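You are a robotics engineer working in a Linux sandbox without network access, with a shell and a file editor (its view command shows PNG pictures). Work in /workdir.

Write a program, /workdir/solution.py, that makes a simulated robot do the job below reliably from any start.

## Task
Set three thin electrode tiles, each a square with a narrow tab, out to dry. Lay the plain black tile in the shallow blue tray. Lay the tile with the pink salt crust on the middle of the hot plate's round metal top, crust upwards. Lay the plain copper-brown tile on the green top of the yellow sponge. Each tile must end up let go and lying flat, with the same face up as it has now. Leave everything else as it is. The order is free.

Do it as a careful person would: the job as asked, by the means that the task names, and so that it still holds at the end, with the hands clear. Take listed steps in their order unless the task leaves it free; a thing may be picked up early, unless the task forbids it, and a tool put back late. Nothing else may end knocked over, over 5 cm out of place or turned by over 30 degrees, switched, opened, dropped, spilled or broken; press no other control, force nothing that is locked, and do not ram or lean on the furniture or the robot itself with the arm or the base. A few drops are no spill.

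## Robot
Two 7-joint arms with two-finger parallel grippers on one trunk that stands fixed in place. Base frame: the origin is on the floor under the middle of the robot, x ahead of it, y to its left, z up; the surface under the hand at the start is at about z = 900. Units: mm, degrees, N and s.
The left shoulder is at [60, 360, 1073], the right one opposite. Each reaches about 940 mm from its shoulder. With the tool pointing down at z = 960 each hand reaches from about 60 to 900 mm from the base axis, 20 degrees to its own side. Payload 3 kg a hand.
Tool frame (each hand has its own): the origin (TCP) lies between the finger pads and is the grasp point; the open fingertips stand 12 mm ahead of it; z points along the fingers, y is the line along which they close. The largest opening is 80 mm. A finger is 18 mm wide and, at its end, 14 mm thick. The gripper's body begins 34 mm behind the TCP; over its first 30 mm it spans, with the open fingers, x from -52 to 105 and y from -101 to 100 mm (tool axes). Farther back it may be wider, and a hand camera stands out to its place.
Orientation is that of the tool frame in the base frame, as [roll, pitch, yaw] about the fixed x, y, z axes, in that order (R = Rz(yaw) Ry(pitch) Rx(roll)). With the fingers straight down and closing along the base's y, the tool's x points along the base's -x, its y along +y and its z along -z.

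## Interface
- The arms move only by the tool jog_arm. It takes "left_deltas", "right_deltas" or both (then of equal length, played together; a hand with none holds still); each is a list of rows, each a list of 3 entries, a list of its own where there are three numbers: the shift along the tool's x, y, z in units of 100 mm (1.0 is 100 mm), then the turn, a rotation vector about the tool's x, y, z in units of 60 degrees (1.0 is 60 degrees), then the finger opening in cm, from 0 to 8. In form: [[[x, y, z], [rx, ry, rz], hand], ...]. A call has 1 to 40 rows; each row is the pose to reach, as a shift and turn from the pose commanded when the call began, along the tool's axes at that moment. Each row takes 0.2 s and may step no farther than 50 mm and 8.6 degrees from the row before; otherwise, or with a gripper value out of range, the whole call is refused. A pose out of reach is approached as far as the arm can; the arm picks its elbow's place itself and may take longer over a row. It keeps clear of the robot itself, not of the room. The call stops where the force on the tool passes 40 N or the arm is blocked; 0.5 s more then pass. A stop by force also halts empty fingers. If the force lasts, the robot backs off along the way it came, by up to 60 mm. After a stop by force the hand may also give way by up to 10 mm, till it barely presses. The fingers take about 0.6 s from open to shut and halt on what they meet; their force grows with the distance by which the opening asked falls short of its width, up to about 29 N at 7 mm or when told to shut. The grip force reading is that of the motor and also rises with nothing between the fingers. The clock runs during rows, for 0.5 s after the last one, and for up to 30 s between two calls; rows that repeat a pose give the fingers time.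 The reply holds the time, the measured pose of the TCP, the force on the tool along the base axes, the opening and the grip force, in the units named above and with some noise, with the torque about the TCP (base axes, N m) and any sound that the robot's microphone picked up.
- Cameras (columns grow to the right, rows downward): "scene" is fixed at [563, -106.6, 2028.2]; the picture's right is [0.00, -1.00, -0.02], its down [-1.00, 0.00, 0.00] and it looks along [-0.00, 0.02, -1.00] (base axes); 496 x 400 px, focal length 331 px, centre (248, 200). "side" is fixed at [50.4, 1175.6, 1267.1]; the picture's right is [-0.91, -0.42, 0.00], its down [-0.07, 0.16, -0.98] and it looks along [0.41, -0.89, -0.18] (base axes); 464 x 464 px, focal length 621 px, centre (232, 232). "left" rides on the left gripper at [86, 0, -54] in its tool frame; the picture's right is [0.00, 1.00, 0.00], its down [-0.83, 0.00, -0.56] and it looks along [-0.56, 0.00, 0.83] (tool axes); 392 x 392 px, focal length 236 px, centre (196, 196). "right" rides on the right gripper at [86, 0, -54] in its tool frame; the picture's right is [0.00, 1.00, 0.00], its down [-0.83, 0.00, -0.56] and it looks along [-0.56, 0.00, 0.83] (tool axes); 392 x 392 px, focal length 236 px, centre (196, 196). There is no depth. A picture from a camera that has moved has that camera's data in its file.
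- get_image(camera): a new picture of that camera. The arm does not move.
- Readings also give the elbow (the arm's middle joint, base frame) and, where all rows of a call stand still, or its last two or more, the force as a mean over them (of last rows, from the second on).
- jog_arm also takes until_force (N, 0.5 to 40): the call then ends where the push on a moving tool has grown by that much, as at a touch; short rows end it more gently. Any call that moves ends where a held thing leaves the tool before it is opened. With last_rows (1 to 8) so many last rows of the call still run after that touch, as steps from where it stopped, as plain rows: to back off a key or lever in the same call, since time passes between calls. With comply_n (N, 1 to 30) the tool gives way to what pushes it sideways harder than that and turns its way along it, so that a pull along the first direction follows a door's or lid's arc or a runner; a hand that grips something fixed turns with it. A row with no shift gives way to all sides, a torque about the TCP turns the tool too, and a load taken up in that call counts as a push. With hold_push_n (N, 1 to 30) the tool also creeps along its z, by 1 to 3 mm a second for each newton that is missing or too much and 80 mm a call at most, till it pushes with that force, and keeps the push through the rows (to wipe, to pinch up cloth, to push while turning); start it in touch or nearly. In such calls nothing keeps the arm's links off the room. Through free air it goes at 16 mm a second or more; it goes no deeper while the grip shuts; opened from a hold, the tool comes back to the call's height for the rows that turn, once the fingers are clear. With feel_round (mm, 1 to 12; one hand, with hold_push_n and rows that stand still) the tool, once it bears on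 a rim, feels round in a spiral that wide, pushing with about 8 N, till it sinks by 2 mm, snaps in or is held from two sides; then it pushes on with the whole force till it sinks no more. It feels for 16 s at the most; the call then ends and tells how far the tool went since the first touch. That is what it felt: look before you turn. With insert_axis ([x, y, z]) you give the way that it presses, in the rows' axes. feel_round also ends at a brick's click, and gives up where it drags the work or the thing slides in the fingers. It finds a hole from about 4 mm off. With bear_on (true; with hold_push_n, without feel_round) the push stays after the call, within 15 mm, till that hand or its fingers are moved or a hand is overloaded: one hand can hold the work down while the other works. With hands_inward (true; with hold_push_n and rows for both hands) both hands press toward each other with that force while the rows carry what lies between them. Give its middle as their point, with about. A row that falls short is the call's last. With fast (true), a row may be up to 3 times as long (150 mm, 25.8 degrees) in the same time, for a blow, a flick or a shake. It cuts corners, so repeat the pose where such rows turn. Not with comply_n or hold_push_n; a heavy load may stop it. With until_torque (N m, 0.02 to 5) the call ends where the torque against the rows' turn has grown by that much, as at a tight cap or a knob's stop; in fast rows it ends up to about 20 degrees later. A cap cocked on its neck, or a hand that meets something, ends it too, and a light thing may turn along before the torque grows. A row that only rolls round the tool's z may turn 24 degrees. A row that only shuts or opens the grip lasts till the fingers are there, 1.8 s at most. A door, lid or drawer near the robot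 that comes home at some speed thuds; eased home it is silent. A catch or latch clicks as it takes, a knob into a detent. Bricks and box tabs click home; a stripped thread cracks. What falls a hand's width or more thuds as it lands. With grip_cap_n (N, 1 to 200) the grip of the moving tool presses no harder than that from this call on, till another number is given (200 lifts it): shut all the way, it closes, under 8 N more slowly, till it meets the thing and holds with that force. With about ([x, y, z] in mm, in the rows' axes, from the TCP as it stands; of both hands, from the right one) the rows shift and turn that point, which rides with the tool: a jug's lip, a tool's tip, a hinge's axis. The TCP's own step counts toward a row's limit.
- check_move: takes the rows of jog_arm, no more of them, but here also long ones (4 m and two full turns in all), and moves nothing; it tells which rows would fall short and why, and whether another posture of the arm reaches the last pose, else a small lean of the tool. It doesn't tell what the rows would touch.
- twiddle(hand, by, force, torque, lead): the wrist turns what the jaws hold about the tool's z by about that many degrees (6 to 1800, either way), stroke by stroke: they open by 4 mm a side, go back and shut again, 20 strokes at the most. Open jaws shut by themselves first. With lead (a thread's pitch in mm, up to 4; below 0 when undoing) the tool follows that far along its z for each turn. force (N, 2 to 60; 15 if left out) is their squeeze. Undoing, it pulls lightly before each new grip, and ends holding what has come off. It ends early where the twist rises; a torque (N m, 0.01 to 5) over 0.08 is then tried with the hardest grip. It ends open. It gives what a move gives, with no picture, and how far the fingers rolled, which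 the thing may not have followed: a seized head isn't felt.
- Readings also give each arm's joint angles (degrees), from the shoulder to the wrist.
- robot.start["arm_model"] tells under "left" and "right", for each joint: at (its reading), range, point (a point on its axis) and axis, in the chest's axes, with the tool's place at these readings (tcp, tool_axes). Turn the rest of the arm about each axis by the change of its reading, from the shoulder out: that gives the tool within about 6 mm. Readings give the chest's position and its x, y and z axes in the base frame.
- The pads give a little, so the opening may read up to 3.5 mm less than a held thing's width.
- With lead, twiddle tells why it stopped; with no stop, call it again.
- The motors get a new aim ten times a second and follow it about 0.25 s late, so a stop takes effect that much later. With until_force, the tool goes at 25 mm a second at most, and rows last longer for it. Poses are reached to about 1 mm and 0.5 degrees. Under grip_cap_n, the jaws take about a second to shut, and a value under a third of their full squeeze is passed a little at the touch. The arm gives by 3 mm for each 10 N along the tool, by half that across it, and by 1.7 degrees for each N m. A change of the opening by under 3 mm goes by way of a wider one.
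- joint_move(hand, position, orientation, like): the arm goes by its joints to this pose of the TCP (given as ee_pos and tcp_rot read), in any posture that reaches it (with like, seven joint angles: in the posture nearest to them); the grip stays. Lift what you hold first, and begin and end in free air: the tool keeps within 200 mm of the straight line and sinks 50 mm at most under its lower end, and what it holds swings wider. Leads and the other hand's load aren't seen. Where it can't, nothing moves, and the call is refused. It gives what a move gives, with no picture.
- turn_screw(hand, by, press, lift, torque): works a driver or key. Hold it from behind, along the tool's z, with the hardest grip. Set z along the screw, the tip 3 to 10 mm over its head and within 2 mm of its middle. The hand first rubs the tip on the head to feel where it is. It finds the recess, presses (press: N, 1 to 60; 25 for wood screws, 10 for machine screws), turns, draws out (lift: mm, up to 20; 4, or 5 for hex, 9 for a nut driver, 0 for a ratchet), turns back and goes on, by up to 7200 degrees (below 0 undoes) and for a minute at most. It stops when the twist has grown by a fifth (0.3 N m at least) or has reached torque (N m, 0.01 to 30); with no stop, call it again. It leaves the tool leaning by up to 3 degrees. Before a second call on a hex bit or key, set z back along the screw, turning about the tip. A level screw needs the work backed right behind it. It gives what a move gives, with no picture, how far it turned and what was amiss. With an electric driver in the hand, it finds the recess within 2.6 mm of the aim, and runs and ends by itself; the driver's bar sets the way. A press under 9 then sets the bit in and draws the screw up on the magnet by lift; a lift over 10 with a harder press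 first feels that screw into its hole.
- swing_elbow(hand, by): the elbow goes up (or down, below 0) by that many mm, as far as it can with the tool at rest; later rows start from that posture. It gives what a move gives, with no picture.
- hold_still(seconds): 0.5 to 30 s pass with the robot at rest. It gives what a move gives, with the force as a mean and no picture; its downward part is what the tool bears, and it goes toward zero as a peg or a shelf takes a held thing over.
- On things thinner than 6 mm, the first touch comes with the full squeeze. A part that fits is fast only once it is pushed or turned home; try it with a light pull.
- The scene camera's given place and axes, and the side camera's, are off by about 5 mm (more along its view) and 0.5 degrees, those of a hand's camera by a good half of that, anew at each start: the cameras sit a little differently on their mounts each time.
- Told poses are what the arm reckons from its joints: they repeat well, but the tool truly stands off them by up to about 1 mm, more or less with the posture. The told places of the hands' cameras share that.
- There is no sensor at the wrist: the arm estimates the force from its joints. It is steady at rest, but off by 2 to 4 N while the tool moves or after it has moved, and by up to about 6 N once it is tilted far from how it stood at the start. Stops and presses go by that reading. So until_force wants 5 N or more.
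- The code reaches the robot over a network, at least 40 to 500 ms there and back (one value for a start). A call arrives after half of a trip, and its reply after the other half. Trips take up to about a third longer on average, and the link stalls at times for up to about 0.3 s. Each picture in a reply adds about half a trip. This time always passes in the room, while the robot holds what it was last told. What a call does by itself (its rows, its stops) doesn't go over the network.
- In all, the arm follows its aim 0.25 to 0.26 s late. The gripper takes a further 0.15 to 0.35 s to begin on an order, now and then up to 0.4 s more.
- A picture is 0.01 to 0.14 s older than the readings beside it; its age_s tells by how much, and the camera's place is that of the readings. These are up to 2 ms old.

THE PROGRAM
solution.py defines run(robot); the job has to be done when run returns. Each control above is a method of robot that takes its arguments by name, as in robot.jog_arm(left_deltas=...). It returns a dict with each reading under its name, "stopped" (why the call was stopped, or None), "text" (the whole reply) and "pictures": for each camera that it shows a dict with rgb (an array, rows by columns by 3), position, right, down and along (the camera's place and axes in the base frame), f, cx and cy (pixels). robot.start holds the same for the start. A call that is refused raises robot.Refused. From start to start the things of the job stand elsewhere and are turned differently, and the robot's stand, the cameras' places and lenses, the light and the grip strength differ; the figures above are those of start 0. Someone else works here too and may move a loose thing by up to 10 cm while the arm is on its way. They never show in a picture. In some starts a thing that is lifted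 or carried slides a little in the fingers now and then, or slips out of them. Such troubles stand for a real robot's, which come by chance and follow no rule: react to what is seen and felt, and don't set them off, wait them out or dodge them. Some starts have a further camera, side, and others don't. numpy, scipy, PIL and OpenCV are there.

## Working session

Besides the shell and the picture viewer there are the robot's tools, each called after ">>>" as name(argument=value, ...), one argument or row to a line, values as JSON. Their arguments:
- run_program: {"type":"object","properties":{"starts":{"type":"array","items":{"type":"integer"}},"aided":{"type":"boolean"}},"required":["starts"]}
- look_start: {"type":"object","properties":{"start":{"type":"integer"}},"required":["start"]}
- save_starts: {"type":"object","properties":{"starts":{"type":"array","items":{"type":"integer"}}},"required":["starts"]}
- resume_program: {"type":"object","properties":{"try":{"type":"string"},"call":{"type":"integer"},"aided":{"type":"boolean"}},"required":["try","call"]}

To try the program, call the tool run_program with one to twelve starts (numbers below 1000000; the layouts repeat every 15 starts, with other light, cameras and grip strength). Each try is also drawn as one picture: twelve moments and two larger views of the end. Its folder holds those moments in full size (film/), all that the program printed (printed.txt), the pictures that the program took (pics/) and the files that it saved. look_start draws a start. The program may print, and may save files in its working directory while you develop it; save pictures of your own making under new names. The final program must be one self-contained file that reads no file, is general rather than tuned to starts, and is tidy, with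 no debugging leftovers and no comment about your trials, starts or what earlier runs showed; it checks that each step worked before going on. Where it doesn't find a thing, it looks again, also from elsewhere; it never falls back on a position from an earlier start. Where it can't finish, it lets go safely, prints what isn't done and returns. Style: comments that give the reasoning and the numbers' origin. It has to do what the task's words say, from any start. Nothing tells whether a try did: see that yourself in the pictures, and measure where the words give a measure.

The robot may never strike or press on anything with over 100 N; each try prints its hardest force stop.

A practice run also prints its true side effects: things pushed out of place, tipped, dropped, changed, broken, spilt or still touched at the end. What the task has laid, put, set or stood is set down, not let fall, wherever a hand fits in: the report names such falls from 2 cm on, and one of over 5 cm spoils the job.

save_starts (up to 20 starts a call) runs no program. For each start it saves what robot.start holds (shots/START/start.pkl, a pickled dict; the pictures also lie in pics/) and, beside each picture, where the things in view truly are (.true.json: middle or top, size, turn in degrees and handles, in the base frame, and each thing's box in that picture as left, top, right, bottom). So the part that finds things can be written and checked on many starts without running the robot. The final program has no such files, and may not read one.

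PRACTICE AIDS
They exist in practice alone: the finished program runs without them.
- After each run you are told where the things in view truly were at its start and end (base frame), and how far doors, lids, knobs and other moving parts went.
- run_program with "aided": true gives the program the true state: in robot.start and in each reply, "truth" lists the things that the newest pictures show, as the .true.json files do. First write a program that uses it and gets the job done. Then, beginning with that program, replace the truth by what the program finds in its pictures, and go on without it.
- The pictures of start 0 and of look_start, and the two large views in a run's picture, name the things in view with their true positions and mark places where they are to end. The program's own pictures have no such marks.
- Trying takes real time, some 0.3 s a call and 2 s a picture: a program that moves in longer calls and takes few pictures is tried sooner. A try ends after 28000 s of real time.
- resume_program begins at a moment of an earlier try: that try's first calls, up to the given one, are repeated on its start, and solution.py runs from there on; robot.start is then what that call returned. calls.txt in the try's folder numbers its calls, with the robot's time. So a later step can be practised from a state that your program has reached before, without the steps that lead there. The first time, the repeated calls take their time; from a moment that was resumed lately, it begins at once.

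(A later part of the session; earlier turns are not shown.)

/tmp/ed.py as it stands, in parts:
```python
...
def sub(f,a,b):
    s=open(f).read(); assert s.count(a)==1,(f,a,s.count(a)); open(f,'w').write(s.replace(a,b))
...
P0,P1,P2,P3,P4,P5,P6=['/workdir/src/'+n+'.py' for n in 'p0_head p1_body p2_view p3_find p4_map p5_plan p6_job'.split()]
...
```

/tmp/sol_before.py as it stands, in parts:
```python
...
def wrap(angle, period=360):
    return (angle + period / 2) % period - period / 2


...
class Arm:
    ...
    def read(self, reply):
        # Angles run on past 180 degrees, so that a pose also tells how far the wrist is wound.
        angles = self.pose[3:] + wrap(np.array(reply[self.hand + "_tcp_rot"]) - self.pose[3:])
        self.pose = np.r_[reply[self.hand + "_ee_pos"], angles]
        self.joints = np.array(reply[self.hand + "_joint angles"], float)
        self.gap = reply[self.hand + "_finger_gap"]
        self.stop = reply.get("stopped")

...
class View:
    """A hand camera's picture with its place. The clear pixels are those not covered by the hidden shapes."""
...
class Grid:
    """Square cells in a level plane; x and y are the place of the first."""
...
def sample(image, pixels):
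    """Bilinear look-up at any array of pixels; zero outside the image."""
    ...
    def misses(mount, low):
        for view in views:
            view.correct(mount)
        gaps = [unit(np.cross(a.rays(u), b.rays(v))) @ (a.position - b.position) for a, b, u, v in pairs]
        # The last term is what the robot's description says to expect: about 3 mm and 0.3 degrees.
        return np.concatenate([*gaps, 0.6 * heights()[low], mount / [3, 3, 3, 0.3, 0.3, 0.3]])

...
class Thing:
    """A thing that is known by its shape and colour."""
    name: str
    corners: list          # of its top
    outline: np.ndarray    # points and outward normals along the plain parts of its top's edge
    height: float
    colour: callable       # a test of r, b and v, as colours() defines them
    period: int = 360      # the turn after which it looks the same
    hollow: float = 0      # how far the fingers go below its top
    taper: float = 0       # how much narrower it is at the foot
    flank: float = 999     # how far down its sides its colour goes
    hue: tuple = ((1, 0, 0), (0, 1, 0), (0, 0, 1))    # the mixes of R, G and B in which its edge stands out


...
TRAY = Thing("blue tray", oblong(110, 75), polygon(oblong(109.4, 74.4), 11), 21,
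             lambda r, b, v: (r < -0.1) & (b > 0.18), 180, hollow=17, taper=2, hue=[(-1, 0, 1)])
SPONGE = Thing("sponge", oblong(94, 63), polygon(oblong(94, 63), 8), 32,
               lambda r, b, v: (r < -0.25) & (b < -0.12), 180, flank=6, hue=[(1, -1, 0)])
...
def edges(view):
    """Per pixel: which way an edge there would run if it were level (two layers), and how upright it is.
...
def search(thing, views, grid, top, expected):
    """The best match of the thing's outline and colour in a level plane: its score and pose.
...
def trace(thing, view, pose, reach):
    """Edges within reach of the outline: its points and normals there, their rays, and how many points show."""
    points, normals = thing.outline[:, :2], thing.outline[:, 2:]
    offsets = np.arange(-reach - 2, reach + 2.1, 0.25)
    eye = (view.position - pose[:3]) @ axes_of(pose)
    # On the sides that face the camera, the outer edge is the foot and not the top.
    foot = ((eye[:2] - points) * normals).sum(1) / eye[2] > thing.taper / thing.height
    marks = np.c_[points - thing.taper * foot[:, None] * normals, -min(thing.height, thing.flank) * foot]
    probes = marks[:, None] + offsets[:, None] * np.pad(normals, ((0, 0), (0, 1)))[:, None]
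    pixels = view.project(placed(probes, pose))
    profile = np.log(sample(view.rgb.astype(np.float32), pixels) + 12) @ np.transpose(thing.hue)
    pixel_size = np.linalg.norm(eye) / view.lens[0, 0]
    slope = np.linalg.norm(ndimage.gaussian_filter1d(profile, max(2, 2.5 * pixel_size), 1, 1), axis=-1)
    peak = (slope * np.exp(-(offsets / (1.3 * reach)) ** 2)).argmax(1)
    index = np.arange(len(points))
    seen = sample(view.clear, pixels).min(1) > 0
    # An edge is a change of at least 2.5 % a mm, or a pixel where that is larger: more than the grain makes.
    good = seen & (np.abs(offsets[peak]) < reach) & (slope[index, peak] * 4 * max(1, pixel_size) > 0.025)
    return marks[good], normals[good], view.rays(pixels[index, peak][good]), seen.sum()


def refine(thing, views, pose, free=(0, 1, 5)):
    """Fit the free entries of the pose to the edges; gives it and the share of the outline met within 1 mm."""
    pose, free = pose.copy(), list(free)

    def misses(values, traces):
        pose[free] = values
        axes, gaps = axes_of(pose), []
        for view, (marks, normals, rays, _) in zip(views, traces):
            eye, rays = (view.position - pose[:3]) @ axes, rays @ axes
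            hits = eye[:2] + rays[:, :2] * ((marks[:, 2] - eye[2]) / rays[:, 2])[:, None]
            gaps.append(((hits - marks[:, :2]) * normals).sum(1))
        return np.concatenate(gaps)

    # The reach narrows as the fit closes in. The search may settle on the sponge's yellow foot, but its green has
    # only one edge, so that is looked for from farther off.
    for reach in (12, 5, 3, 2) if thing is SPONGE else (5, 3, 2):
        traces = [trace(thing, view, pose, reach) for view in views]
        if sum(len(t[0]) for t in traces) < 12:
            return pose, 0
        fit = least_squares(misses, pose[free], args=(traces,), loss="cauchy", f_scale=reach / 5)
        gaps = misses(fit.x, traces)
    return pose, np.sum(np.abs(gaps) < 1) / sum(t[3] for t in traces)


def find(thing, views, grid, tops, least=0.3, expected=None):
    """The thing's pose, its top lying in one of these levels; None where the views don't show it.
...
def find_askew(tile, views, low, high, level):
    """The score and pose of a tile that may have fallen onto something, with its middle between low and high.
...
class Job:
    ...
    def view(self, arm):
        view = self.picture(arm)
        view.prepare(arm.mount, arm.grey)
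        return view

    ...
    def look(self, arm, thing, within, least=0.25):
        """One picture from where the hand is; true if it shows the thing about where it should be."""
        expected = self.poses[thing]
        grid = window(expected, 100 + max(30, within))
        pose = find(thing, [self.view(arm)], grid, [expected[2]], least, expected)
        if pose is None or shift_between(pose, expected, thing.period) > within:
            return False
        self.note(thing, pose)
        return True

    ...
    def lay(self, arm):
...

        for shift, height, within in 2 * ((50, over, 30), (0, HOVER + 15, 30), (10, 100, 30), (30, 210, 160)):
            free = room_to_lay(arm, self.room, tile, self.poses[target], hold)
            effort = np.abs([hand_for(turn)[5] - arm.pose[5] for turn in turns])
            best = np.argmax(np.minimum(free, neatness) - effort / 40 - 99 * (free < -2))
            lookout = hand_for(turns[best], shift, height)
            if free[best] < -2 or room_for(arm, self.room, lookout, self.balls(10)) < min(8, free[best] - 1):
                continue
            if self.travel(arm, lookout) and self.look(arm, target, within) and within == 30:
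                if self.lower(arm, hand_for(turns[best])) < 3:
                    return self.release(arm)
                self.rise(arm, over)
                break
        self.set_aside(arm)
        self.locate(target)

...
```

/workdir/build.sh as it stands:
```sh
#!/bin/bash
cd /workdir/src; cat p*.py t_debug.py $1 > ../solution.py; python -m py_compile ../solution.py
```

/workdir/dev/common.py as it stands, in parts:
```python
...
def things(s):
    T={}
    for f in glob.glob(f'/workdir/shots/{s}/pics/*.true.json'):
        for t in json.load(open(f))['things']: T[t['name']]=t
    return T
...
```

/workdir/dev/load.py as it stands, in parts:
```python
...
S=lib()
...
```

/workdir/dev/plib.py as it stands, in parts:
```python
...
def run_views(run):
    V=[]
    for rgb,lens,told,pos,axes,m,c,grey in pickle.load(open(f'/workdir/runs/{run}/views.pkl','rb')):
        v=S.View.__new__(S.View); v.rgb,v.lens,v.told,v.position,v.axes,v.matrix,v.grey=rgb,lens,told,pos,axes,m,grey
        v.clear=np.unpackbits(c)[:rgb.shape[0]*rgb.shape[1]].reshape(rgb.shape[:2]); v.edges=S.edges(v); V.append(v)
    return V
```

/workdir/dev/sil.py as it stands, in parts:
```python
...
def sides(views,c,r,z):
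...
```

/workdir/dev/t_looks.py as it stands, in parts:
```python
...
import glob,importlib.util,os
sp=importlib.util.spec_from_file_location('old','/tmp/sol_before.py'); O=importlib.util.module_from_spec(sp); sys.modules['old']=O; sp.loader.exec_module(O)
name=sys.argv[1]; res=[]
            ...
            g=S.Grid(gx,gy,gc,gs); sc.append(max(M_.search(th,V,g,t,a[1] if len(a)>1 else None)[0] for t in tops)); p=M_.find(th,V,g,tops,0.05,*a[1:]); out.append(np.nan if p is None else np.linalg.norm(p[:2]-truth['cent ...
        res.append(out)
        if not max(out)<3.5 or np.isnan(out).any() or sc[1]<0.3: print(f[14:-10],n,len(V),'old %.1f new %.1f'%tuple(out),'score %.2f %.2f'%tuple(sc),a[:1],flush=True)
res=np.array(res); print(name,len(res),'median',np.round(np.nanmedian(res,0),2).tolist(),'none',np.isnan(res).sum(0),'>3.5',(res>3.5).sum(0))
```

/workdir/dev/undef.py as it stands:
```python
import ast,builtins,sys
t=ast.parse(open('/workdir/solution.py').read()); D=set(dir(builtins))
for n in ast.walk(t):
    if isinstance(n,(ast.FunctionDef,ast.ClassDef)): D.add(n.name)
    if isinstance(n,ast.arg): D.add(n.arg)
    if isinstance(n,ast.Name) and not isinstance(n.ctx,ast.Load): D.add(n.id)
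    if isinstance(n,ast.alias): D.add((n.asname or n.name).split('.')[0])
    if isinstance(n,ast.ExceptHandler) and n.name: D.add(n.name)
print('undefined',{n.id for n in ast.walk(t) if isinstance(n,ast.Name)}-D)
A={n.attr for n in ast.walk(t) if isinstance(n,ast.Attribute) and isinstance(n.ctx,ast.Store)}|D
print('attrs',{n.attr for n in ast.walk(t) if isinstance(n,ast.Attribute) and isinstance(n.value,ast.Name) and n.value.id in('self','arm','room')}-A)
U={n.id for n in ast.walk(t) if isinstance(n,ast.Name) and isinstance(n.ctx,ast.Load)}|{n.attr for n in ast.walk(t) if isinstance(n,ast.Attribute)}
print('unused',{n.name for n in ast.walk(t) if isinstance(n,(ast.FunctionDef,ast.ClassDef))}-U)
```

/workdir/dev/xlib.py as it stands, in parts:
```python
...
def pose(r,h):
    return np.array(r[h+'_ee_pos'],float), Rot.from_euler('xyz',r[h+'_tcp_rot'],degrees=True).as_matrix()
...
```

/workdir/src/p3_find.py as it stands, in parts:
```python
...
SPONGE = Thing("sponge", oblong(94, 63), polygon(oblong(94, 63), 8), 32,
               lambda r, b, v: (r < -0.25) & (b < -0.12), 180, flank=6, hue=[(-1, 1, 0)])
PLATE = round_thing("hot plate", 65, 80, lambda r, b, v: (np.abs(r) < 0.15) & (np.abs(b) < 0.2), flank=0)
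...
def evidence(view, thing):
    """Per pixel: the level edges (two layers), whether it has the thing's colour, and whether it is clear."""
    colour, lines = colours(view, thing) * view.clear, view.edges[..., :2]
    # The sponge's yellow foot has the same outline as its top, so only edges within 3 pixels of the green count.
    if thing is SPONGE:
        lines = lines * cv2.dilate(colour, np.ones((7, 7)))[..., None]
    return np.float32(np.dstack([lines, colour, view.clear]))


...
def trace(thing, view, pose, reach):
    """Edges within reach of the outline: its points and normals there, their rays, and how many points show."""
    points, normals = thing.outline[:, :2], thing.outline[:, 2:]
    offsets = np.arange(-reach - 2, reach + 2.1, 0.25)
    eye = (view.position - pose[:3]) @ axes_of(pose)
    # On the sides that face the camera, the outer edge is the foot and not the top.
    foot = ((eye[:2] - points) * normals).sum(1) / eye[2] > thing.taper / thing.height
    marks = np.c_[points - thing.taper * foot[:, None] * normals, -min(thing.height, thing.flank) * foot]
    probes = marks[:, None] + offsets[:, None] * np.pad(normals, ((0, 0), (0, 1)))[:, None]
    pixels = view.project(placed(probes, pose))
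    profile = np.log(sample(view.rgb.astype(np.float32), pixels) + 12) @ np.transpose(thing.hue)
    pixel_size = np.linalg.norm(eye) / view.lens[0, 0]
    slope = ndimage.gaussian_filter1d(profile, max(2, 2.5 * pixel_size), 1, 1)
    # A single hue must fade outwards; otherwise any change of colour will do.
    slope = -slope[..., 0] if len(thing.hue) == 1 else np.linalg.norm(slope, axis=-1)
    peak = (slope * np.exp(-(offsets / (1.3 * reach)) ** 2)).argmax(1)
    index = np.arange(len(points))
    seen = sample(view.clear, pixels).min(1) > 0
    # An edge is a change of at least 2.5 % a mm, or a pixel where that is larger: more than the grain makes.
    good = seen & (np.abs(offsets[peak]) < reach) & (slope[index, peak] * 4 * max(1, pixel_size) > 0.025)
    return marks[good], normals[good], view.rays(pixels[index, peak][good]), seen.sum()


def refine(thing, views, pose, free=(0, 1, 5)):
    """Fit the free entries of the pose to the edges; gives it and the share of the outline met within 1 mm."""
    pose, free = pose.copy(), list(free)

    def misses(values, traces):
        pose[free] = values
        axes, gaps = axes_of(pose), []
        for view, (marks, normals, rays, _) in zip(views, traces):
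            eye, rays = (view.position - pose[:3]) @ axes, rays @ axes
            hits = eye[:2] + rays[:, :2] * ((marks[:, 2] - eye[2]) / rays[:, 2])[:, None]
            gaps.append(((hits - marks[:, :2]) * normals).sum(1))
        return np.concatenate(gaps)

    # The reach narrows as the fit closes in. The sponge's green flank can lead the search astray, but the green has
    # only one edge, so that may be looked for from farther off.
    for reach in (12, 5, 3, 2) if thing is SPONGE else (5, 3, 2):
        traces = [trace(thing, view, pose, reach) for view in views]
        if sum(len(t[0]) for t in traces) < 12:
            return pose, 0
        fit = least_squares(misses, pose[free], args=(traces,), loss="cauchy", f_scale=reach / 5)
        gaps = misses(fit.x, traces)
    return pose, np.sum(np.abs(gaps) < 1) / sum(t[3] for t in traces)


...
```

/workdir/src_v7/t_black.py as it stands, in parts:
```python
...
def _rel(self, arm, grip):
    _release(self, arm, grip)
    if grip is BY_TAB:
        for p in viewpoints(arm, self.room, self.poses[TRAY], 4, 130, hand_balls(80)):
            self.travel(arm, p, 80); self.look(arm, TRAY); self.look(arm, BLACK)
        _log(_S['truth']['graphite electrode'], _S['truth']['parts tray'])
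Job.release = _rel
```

View /tmp/a.png

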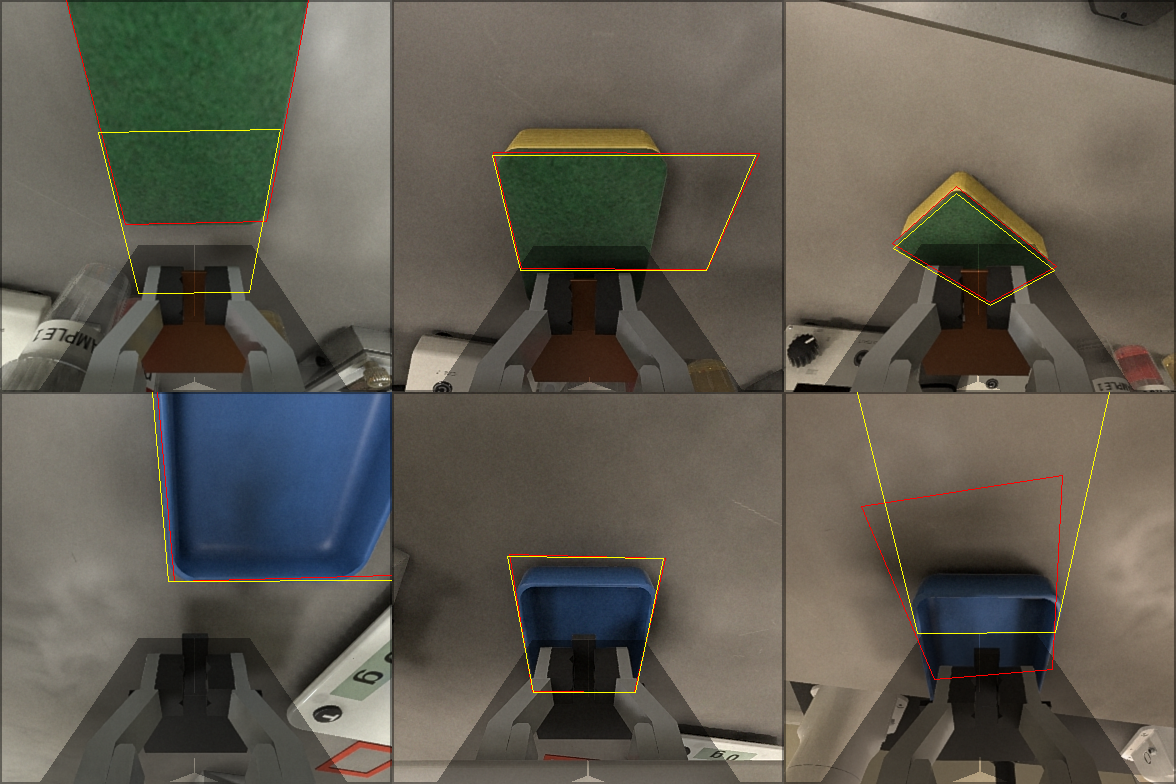

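```bash
cd /workdir; cat > /tmp/e9.py <<'E'
exec(open('/tmp/ed.py').read())
sub(P3,'''    hue: tuple = ((1, 0, 0), (0, 1, 0), (0, 0, 1))    # the mixes of R, G and B in which its edge stands out
''','''    hue: tuple = None      # the mix of R, G and B in which it stands out from all round it, if there is one
''')
sub(P3,'hue=[(-1, 1, 0)]','hue=(-1, 1, 0)')
sub(P3,'hue=[(-1, 0, 1)]','hue=(-1, 0, 1)')
sub(P3,'''    # The sponge's yellow foot has the same outline as its top, so only edges within 3 pixels of the green count.
    if thing is SPONGE:
''','''    # A shadow, or the sponge's yellow foot, has the same outline as the top; edges within 3 pixels of the hue don't.
    if thing.hue:
'''.replace("have the same","have the same").replace("; edges within 3 pixels of the hue don't.",", so only edges near the hue count."))
sub(P3,'''    profile = np.log(sample(view.rgb.astype(np.float32), pixels) + 12) @ np.transpose(thing.hue)
''','''    profile = np.log(sample(view.rgb.astype(np.float32), pixels) + 12)
''')
sub(P3,'''    # A single hue must fade outwards; otherwise any change of colour will do.
    slope = -slope[..., 0] if len(thing.hue) == 1 else np.linalg.norm(slope, axis=-1)
''','''    # A hue must fade outwards; without one, any change of colour will do.
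    slope = -slope @ thing.hue if thing.hue else np.linalg.norm(slope, axis=-1)
''')
sub(P3,'''    # The reach narrows as the fit closes in. The sponge's green flank can lead the search astray, but the green has
    # only one edge, so that may be looked for from farther off.
    for reach in (12, 5, 3, 2) if thing is SPONGE else (5, 3, 2):''','''    # The reach narrows as the fit closes in. Coloured flanks can lead the search astray, but a hue has only one edge,
    # so that may be looked for from farther off.
    for reach in (12, 5, 3, 2) if thing.hue else (5, 3, 2):''')
E
python /tmp/e9.py; grep -n "hue" src/p*.py | cut -c1-60; cd dev; python - <<'E'
s=open('t_looks.py').read()
s=s.replace("        res.append(out)","        sc0,p0=max((S.search(th,V,g,t,a[1] if len(a)>1 else None) for t in tops),key=lambda m:m[0]); sh=S.refine(th,V,p0)[1] if p0 is not None else 0\n        res.append(out)")
s=s.replace("or sc[1]<0.3: print(","or sc[1]<0.2 or sh<0.85: print('share %.2f'%sh,len(a)>1,")
open('t_looks.py','w').write(s)
E
(timeout 560 python t_looks.py sponge > /tmp/o1 2>&1 &  timeout 560 python t_looks.py 'blue tray' > /tmp/o2 2>&1; wait); tail -32 /tmp/o1 | cut -c1-200; tail -40 /tmp/o2 | cut -c1-200
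```

```text
src/p3_find.py:31:    hue: tuple = None      # the mix of R,
src/p3_find.py:47:# bright and warm or burnt out. Tray and s
src/p3_find.py:54:             lambda r, b, v: (r < -0.1) & 
src/p3_find.py:56:               lambda r, b, v: (r < -0.25)
src/p3_find.py:102:    # A shadow, or the sponge's yellow fo
src/p3_find.py:103:    if thing.hue:
src/p3_find.py:159:    # A hue must fade outwards; without o
src/p3_find.py:160:    slope = -slope @ thing.hue if thing.h
src/p3_find.py:182:    # The reach narrows as the fit closes
src/p3_find.py:184:    for reach in (12, 5, 3, 2) if thing.h
share 0.70 False 018_start14 151 3 old 1.3 new 1.3 score 0.79 0.68 ()
share 0.78 False 018_start14 162 3 old 1.3 new 1.3 score 0.80 0.68 ()
share 0.81 False 018_start14 173 3 old 0.9 new 0.9 score 0.78 0.74 ()
share 0.76 False 018_start14 184 3 old 0.4 new 0.4 score 0.84 0.71 ()
share 0.68 False 018_start14 195 3 old 1.1 new 1.1 score 0.80 0.64 ()
share 0.76 False 018_start14 206 3 old 1.1 new 1.1 score 0.78 0.70 ()
share 0.72 False 018_start14 217 3 old 1.5 new 1.5 score 0.81 0.71 ()
share 1.00 False 018_start6 66 1 old nan new 1.7 score 0.46 0.39 (0.2,)
share 0.00 False 018_start6 67 1 old nan new nan score 0.04 0.01 (0.2,)
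share 0.80 False 018_start6 73 3 old 0.7 new 0.7 score 0.81 0.76 ()
share 0.52 False 018_start6 81 1 old nan new 50.1 score 0.48 0.38 (0.2,)
share 0.00 False 018_start6 82 1 old nan new nan score 0.04 0.00 (0.2,)
share 0.81 False 018_start6 88 3 old 0.9 new 0.9 score 0.83 0.76 ()
share 0.59 False 020_start31 69 1 old 1.7 new 22.4 score 0.37 0.24 (0.2,)
share 0.71 True 022_start32 57 1 old 2.1 new 2.3 score 0.82 0.53 (0.25,)
share 0.71 True 022_start45 57 1 old 1.0 new 1.0 score 1.26 1.15 (0.25,)
share 0.00 True 024_start12 57 1 old nan new nan score 0.00 0.00 (0.25,)
share 0.00 True 024_start12 58 1 old nan new nan score 0.11 0.04 (0.25,)
share 0.82 True 024_start12 59 1 old 1.9 new 1.9 score 0.78 0.78 (0.25,)
share 0.82 True 024_start12 60 1 old 1.0 new 1.0 score 1.18 1.12 (0.25,)
share 0.00 True 024_start3 56 1 old nan new nan score 0.06 0.03 (0.25,)
share 1.00 True 024_start3 58 1 old 14.9 new 0.7 score 0.44 0.31 (0.25,)
share 0.82 True 024_start8 61 1 old 0.7 new 0.8 score 0.47 0.43 (0.25,)
share 0.80 True 024_start8 62 1 old 2.2 new 1.2 score 0.79 0.78 (0.25,)
share 0.70 True 024_start8 63 1 old 0.7 new 0.5 score 0.60 0.37 (0.25,)
share 0.00 True 026_start2 77 1 old nan new nan score 0.33 0.19 (0.25,)
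share 1.00 True 026_start2 78 1 old 12.1 new 1.9 score 0.83 0.62 (0.25,)
share 1.00 True 026_start4 76 1 old 10.0 new 1.1 score 0.50 0.28 (0.25,)
share 0.71 True 027_start61 61 1 old 1.3 new 1.3 score 0.84 0.62 (0.25,)
share 0.97 True 029_start3 57 1 old 0.9 new 0.9 score 0.30 0.20 (0.25,)
share 0.82 True 029_start6 67 1 old 1.3 new 1.3 score 1.27 1.25 (0.25,)
sponge 72 median [1.1, 1.08] none [8 6] >3.5 [3 2]
share 0.41 True 023_start41 91 1 old 2.5 new nan score 0.42 0.42 (0.1,)
share 0.80 True 023_start43 61 1 old 1.2 new 1.1 score 0.98 0.98 (0.25,)
share 0.80 True 023_start43 62 1 old 0.9 new 0.9 score 1.02 1.01 (0.25,)
share 0.82 True 023_start43 63 1 old 0.9 new 1.0 score 0.50 0.50 (0.1,)
share 0.79 True 023_start43 64 1 old 0.6 new 0.6 score 0.51 0.51 (0.1,)
share 0.83 True 023_start43 65 1 old 1.4 new 1.4 score 0.97 0.96 (0.25,)
share 0.50 True 023_start59 64 1 old 1.4 new nan score 0.52 0.46 (0.1,)
share 0.82 True 023_start59 65 1 old 1.3 new 1.6 score 0.49 0.43 (0.1,)
share 0.89 True 024_start12 99 1 old 24.0 new 24.0 score 0.29 0.28 (0.25,)
share 0.85 False 024_start12 107 3 old 1.6 new 1.5 score 0.85 0.85 ()
share 0.00 True 024_start3 87 1 old 22.0 new nan score 0.21 0.14 (0.25,)
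share 0.00 True 024_start3 88 1 old nan new nan score 0.34 0.21 (0.25,)
share 0.64 True 024_start8 92 1 old 1.0 new 1.0 score 0.32 0.29 (0.1,)
share 0.62 True 024_start8 93 1 old 1.3 new 1.3 score 0.32 0.29 (0.1,)
share 0.00 True 024_start8 96 1 old nan new nan score 0.03 0.01 (0.25,)
share 1.00 True 024_start8 97 1 old 3.6 new 3.6 score 0.45 0.45 (0.25,)
share 0.70 True 024_start8 99 1 old 2.7 new 2.7 score 0.85 0.83 (0.25,)
share 0.78 False 024_start8 105 3 old 3.5 new 3.4 score 0.85 0.85 ()
share 0.83 True 024_start8 115 1 old 1.4 new 1.4 score 0.83 0.76 (0.25,)
share 0.82 True 025_start13 118 1 old 2.1 new 2.1 score 0.48 0.47 (0.1,)
share 0.82 True 025_start13 119 1 old 1.8 new 1.8 score 0.48 0.47 (0.1,)
share 0.76 True 025_start13 142 1 old 1.1 new 1.0 score 0.42 0.41 (0.1,)
share 0.00 True 026_start4 105 1 old 3.1 new nan score 0.42 0.42 (0.1,)
share 0.00 True 026_start4 106 1 old 3.2 new nan score 0.46 0.44 (0.1,)
share 0.78 True 026_start7 111 1 old 1.2 new 1.2 score 0.91 0.89 (0.25,)
share 0.81 True 026_start7 125 1 old 1.1 new 1.0 score 0.91 0.88 (0.25,)
share 0.89 True 027_start74 64 1 old 4.5 new 1.0 score 0.41 0.40 (0.1,)
share 0.81 True 027_start74 65 1 old 0.6 new 0.7 score 0.41 0.39 (0.1,)
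share 0.81 True 029_start13 63 1 old 1.1 new 1.1 score 0.95 0.95 (0.25,)
share 0.84 True 029_start13 65 1 old 1.7 new 1.8 score 0.41 0.39 (0.1,)
share 1.00 True 029_start13 247 1 old 15.1 new 1.7 score 0.35 0.28 (0.25,)
share 0.41 True 029_start3 138 1 old nan new nan score 0.28 0.17 (0.25,)
share 0.81 True 029_start6 73 1 old 2.1 new 2.2 score 0.35 0.32 (0.1,)
share 0.00 True 029_start6 165 1 old nan new nan score 0.28 0.21 (0.25,)
share 0.78 False 031_start10 203 3 old 1.9 new 1.9 score 0.85 0.85 ()
share 0.83 True 031_start10 204 1 old 1.5 new 1.4 score 0.55 0.54 (0.25,)
share 0.49 True 031_start10 213 1 old nan new nan score 0.34 0.23 (0.25,)
share 1.00 True 031_start2 127 1 old 3.7 new 3.7 score 0.89 0.86 (0.25,)
share 0.75 False 031_start2 133 3 old 2.1 new 2.2 score 0.88 0.88 ()
blue tray 230 median [1.39, 1.36] none [ 6 13] >3.5 [7 4]
```

```bash
cd /workdir; cat > /tmp/e10.py <<'E'
exec(open('/tmp/ed.py').read())
sub(P3,'''        if sum(len(t[0]) for t in traces) < 12:
            return pose, 0
        fit = least_squares(misses, pose[free], args=(traces,), loss="cauchy", f_scale=reach / 5)
        gaps = misses(fit.x, traces)
    return pose, np.sum(np.abs(gaps) < 1) / sum(t[3] for t in traces)
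''','''        first, share = pose[free], 0
        if sum(len(t[0]) for t in traces) >= 12:
            # A weak pull to the first guess keeps the fit from drifting along two parallel sides.
            fit = least_squares(lambda values: np.r_[misses(values, traces), 0.2 * (values - first)], first,
                                loss="cauchy", f_scale=reach / 5)
            share = np.sum(np.abs(misses(fit.x, traces)) < 1) / sum(t[3] for t in traces)
    return pose, share
''')
E
python /tmp/e10.py; cd dev; sed -i 's/ or sh<0.85:/:/' t_looks.py
(timeout 560 python t_looks.py sponge > /tmp/o1 2>&1 &  timeout 560 python t_looks.py 'blue tray' > /tmp/o2 2>&1; wait); tail -32 /tmp/o1 | cut -c1-200; tail -40 /tmp/o2 | cut -c1-200; grep -n "refine(" ../src/p*.py
```

```text
share 1.00 False 018_start6 66 1 old nan new 1.7 score 0.46 0.39 (0.2,)
share 0.00 False 018_start6 67 1 old nan new nan score 0.04 0.01 (0.2,)
share 1.00 False 018_start6 81 1 old nan new 1.8 score 0.48 0.38 (0.2,)
share 0.00 False 018_start6 82 1 old nan new nan score 0.04 0.00 (0.2,)
share 0.61 False 020_start31 69 1 old 1.7 new 22.4 score 0.37 0.24 (0.2,)
share 0.00 True 024_start12 57 1 old nan new nan score 0.00 0.00 (0.25,)
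share 0.55 True 024_start12 58 1 old nan new nan score 0.11 0.04 (0.25,)
share 0.52 True 024_start3 56 1 old nan new nan score 0.06 0.03 (0.25,)
share 1.00 True 024_start3 58 1 old 14.9 new 0.7 score 0.44 0.31 (0.25,)
share 0.32 True 026_start2 77 1 old nan new nan score 0.33 0.19 (0.25,)
share 1.00 True 026_start2 78 1 old 12.1 new 1.9 score 0.83 0.62 (0.25,)
share 0.46 True 026_start4 76 1 old 10.0 new nan score 0.50 0.28 (0.25,)
share 0.94 True 029_start3 57 1 old 0.9 new 0.9 score 0.30 0.20 (0.25,)
sponge 72 median [1.1, 1.09] none [8 7] >3.5 [3 1]
share 0.83 False 018_start14 228 1 old 0.9 new 0.9 score 0.19 0.19 (0.05,)
share 0.87 False 018_start14 229 1 old 41.9 new 0.6 score 0.19 0.19 (0.05,)
share 0.59 False 018_start6 51 1 old nan new 36.0 score 0.35 0.18 (0.2,)
share 1.00 False 020_start44 88 1 old 1.4 new 1.4 score 0.22 0.19 (0.05,)
share 0.95 False 020_start44 89 1 old 1.7 new 1.6 score 0.22 0.19 (0.05,)
share 0.89 True 024_start12 99 1 old 24.0 new 24.0 score 0.29 0.28 (0.25,)
share 0.36 True 024_start3 87 1 old 22.0 new nan score 0.21 0.14 (0.25,)
share 0.42 True 024_start3 88 1 old nan new nan score 0.34 0.21 (0.25,)
share 0.00 True 024_start8 96 1 old nan new nan score 0.03 0.01 (0.25,)
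share 1.00 True 024_start8 97 1 old 3.6 new 3.6 score 0.45 0.45 (0.25,)
share 0.89 True 027_start74 64 1 old 4.5 new 1.0 score 0.41 0.40 (0.1,)
share 1.00 True 029_start13 247 1 old 15.1 new 1.6 score 0.35 0.28 (0.25,)
share 0.41 True 029_start3 138 1 old nan new nan score 0.28 0.17 (0.25,)
share 0.38 True 029_start6 165 1 old nan new nan score 0.28 0.21 (0.25,)
share 0.46 True 031_start10 213 1 old nan new nan score 0.34 0.23 (0.25,)
share 1.00 True 031_start2 127 1 old 3.7 new 3.7 score 0.89 0.86 (0.25,)
blue tray 230 median [1.39, 1.37] none [6 6] >3.5 [7 4]
../src/p3_find.py:169:def refine(thing, views, pose, free=(0, 1, 5)):
../src/p3_find.py:206:    pose, share = refine(thing, views, pose)
../src/p3_find.py:257:        pose, share = refine(tile, views, seed, free)
```

```bash
cd /workdir; cat > /tmp/e11.py <<'E'
exec(open('/tmp/ed.py').read())
sub(P6,"self.look(arm, target, within) and within == 30","self.look(arm, target, within, 0.15) and within == 30")
sub(P6,'''        """One picture from where the hand is; true if it shows the thing about where it should be."""''','''        """One picture from where the hand is; true if it shows the thing about where it should be.

        The more of the thing the hand and its load cover, the lower the least score must be.
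        """''')
E
python /tmp/e11.py; cd dev; cat > t_sv.py <<'E'
from plib import *
import glob,importlib.util
sp=importlib.util.spec_from_file_location('old','/tmp/sol_before.py'); O=importlib.util.module_from_spec(sp); sys.modules['old']=O; sp.loader.exec_module(O)
if sys.argv[1]=='survey':
  out=[]
  for d in sorted(glob.glob('/workdir/runs/02[2-7]*/views.pkl'))[::2]:
    run=d.split('/')[3]; V=run_views(run)[:40]; P=pickle.load(open(d.replace('views','room'),'rb'))[3]; T=things(int(run.split('start')[1])%15)
    row=[]
    for th,nm in ((S.SPONGE,'sponge'),(S.TRAY,'parts tray')):
        sc,p=S.search(th,V,S.AREA,900+th.height,None); p,sh=S.refine(th,V,p); row+=[sc,sh,np.linalg.norm(p[:2]-T[nm]['centre'][:2])]
    print(run,' '.join('%.2f'%v for v in row),flush=True)
else:
  res=[]
  for f in sorted(glob.glob('/workdir/runs/02[4-6]*/looks.pkl'))+sorted(glob.glob('/workdir/runs/030*/looks.pkl')):
    for n,nm,vs,(gx,gy,gc,gs,tops,a),r,truth in pickle.load(open(f,'rb'))[::3]:
        if 'tile' not in nm or not truth or (len(vs)>1 and not truth.get('tilt')): continue
        V=[]
        for rgb,m,clear,pos,lens,grey in vs:
            v=S.View.__new__(S.View); v.rgb,v.matrix,v.clear,v.position,v.lens,v.grey=rgb,m,clear,pos,lens,grey; v.edges=S.edges(v); V.append(v)
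        out=[]
        for M_ in (O,S):
            th=[t for t in M_.TILES if t.name==nm][0]; M_.CHANCE=np.random.default_rng(1)
            p=M_.find(th,V,S.Grid(gx,gy,gc,gs),tops,*a)
            if len(V)>1: c=np.array(truth['centre'][:2]); p=M_.find_askew(th,V,c-60,c+60,p)[1]
            out.append(np.full(6,np.nan) if p is None else p)
        d=np.abs(S.wrap(out[0]-out[1])).max(); res.append(d)
        if d>1 or np.isnan(out[0][0])!=np.isnan(out[1][0]): print(f[14:-10],n,nm,len(V),*out,truth['centre'],truth.get('tilt'),flush=True)
  print(len(res),np.nanmedian(res))
E
(timeout 570 python t_sv.py survey > /tmp/o1 2>&1 &  timeout 570 python t_sv.py tiles > /tmp/o2 2>&1; wait); tail -32 /tmp/o1 | cut -c1-200; tail -20 /tmp/o2 | cut -c1-200
```

```text
022_start32 0.75 0.94 0.99 0.81 0.97 1.81
022_start37 0.76 0.93 1.30 0.83 0.94 1.65
022_start45 0.75 0.83 0.78 0.86 0.97 1.47
023_start39 0.75 0.93 0.26 0.84 0.89 1.30
023_start43 0.78 0.94 0.57 0.83 0.93 1.00
023_start59 0.76 0.98 0.53 0.83 0.89 1.91
024_start3 0.77 0.90 0.77 0.86 0.95 1.06
025_start13 0.77 0.90 0.53 0.83 0.90 1.02
025_start7 0.70 0.88 0.79 0.81 0.89 1.32
026_start2 0.78 0.88 0.61 0.85 0.92 2.53
026_start7 0.72 0.96 1.06 0.82 0.91 1.73
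027_start61 0.73 0.94 1.22 0.83 1.00 1.49
027_start66 0.76 0.96 0.68 0.79 0.91 1.70
024_start8 76 salt tile 1 [446.  35. 901.   0.   0. 172.] [446.  36. 901.   0.   0. 174.] [428.0, 38.0, 900.0] 0
025_start13 127 salt tile 1 [409.  83. 901.   0.   0. 169.] [408.  83. 901.   0.   0. 169.] [391.0, 88.0, 900.0] 0
134 0.02115747323247774
```

```bash
cd /workdir; ./build.sh; python dev/undef.py; cat src/p*.py > solution.py; python -m py_compile solution.py; awk 'length>120' solution.py; rm -rf src_v8; cp -r src src_v8; sed -n '/^def evidence/,/^def search/p;/^def refine/,/^def find(/p' solution.py; sed -n '/    def lay(/,/# Deciding/p' solution.py; md5sum solution.py
```

```text
undefined set()
attrs set()
unused {'__getattr__'}
def evidence(view, thing):
    """Per pixel: the level edges (two layers), whether it has the thing's colour, and whether it is clear."""
    colour, lines = colours(view, thing) * view.clear, view.edges[..., :2]
    # A shadow, or the sponge's yellow foot, has the same outline as the top, so only edges near the hue count.
    if thing.hue:
        lines = lines * cv2.dilate(colour, np.ones((7, 7)))[..., None]
    return np.float32(np.dstack([lines, colour, view.clear]))


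def search(thing, views, grid, top, expected):
def refine(thing, views, pose, free=(0, 1, 5)):
    """Fit the free entries of the pose to the edges; gives it and the share of the outline met within 1 mm."""
    pose, free = pose.copy(), list(free)

    def misses(values, traces):
        pose[free] = values
        axes, gaps = axes_of(pose), []
        for view, (marks, normals, rays, _) in zip(views, traces):
            eye, rays = (view.position - pose[:3]) @ axes, rays @ axes
            hits = eye[:2] + rays[:, :2] * ((marks[:, 2] - eye[2]) / rays[:, 2])[:, None]
            gaps.append(((hits - marks[:, :2]) * normals).sum(1))
        return np.concatenate(gaps)

    # The reach narrows as the fit closes in. Coloured flanks can lead the search astray, but a hue has only one edge,
    # so that may be looked for from farther off.
    for reach in (12, 5, 3, 2) if thing.hue else (5, 3, 2):
        traces = [trace(thing, view, pose, reach) for view in views]
        first, share = pose[free], 0
        if sum(len(t[0]) for t in traces) >= 12:
            # A weak pull to the first guess keeps the fit from drifting along two parallel sides.
            fit = least_squares(lambda values: np.r_[misses(values, traces), 0.2 * (values - first)], first,
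                                loss="cauchy", f_scale=reach / 5)
            share = np.sum(np.abs(misses(fit.x, traces)) < 1) / sum(t[3] for t in traces)
    return pose, share


def find(thing, views, grid, tops, least=0.3, expected=None):
    def lay(self, arm):
        """Carry the tile to its target, look at that from close by, and lower the tile onto it.

        The first lookout is low and 50 mm short of the bed, so that the tile doesn't hide the target; the second is
        straight over the bed. The higher ones show more, and the highest only serves to find a target that has been
        moved. Where nothing works, the tile is put down and the target looked for with an empty hand.
        """
        tile, hold = self.load.tile, self.load.hold
        target = TARGETS[tile]
        turns, over = TURNS[target], target.hollow + 13
        # Lengthwise on the sponge is neater than across it, and that is neater than askew.
        neatness = np.select([turns % target.period == 0, turns % 90 == 0], [25, 12], 5)

        def hand_for(turn, shift=0, height=0):
            return laying(arm, tile, hold, compose(bed(tile, self.poses[target], turn), flat(-shift, 0, height, 0)))

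        for shift, height, within in 2 * ((50, over, 30), (0, HOVER + 15, 30), (10, 100, 30), (30, 210, 160)):
            free = room_to_lay(arm, self.room, tile, self.poses[target], hold)
            effort = np.abs([hand_for(turn)[5] - arm.pose[5] for turn in turns])
            best = np.argmax(np.minimum(free, neatness) - effort / 40 - 99 * (free < -2))
            lookout = hand_for(turns[best], shift, height)
            if free[best] < -2 or room_for(arm, self.room, lookout, self.balls(10)) < min(8, free[best] - 1):
                continue
            before = self.poses[target]
            if not (self.travel(arm, lookout) and self.look(arm, target, within, 0.15) and within == 30):
                continue
            # Two sightings must agree; each is good to about 3 mm.
            if shift_between(before, self.poses[target], target.period) < 8:
                if self.lower(arm, hand_for(turns[best])) < 3:
                    return self.release(arm)
                self.rise(arm, over)
                break
        self.set_aside(arm)
        self.locate(target)

    # Deciding
3b5fef5929c84ebc7470900151411a22  solution.py
```

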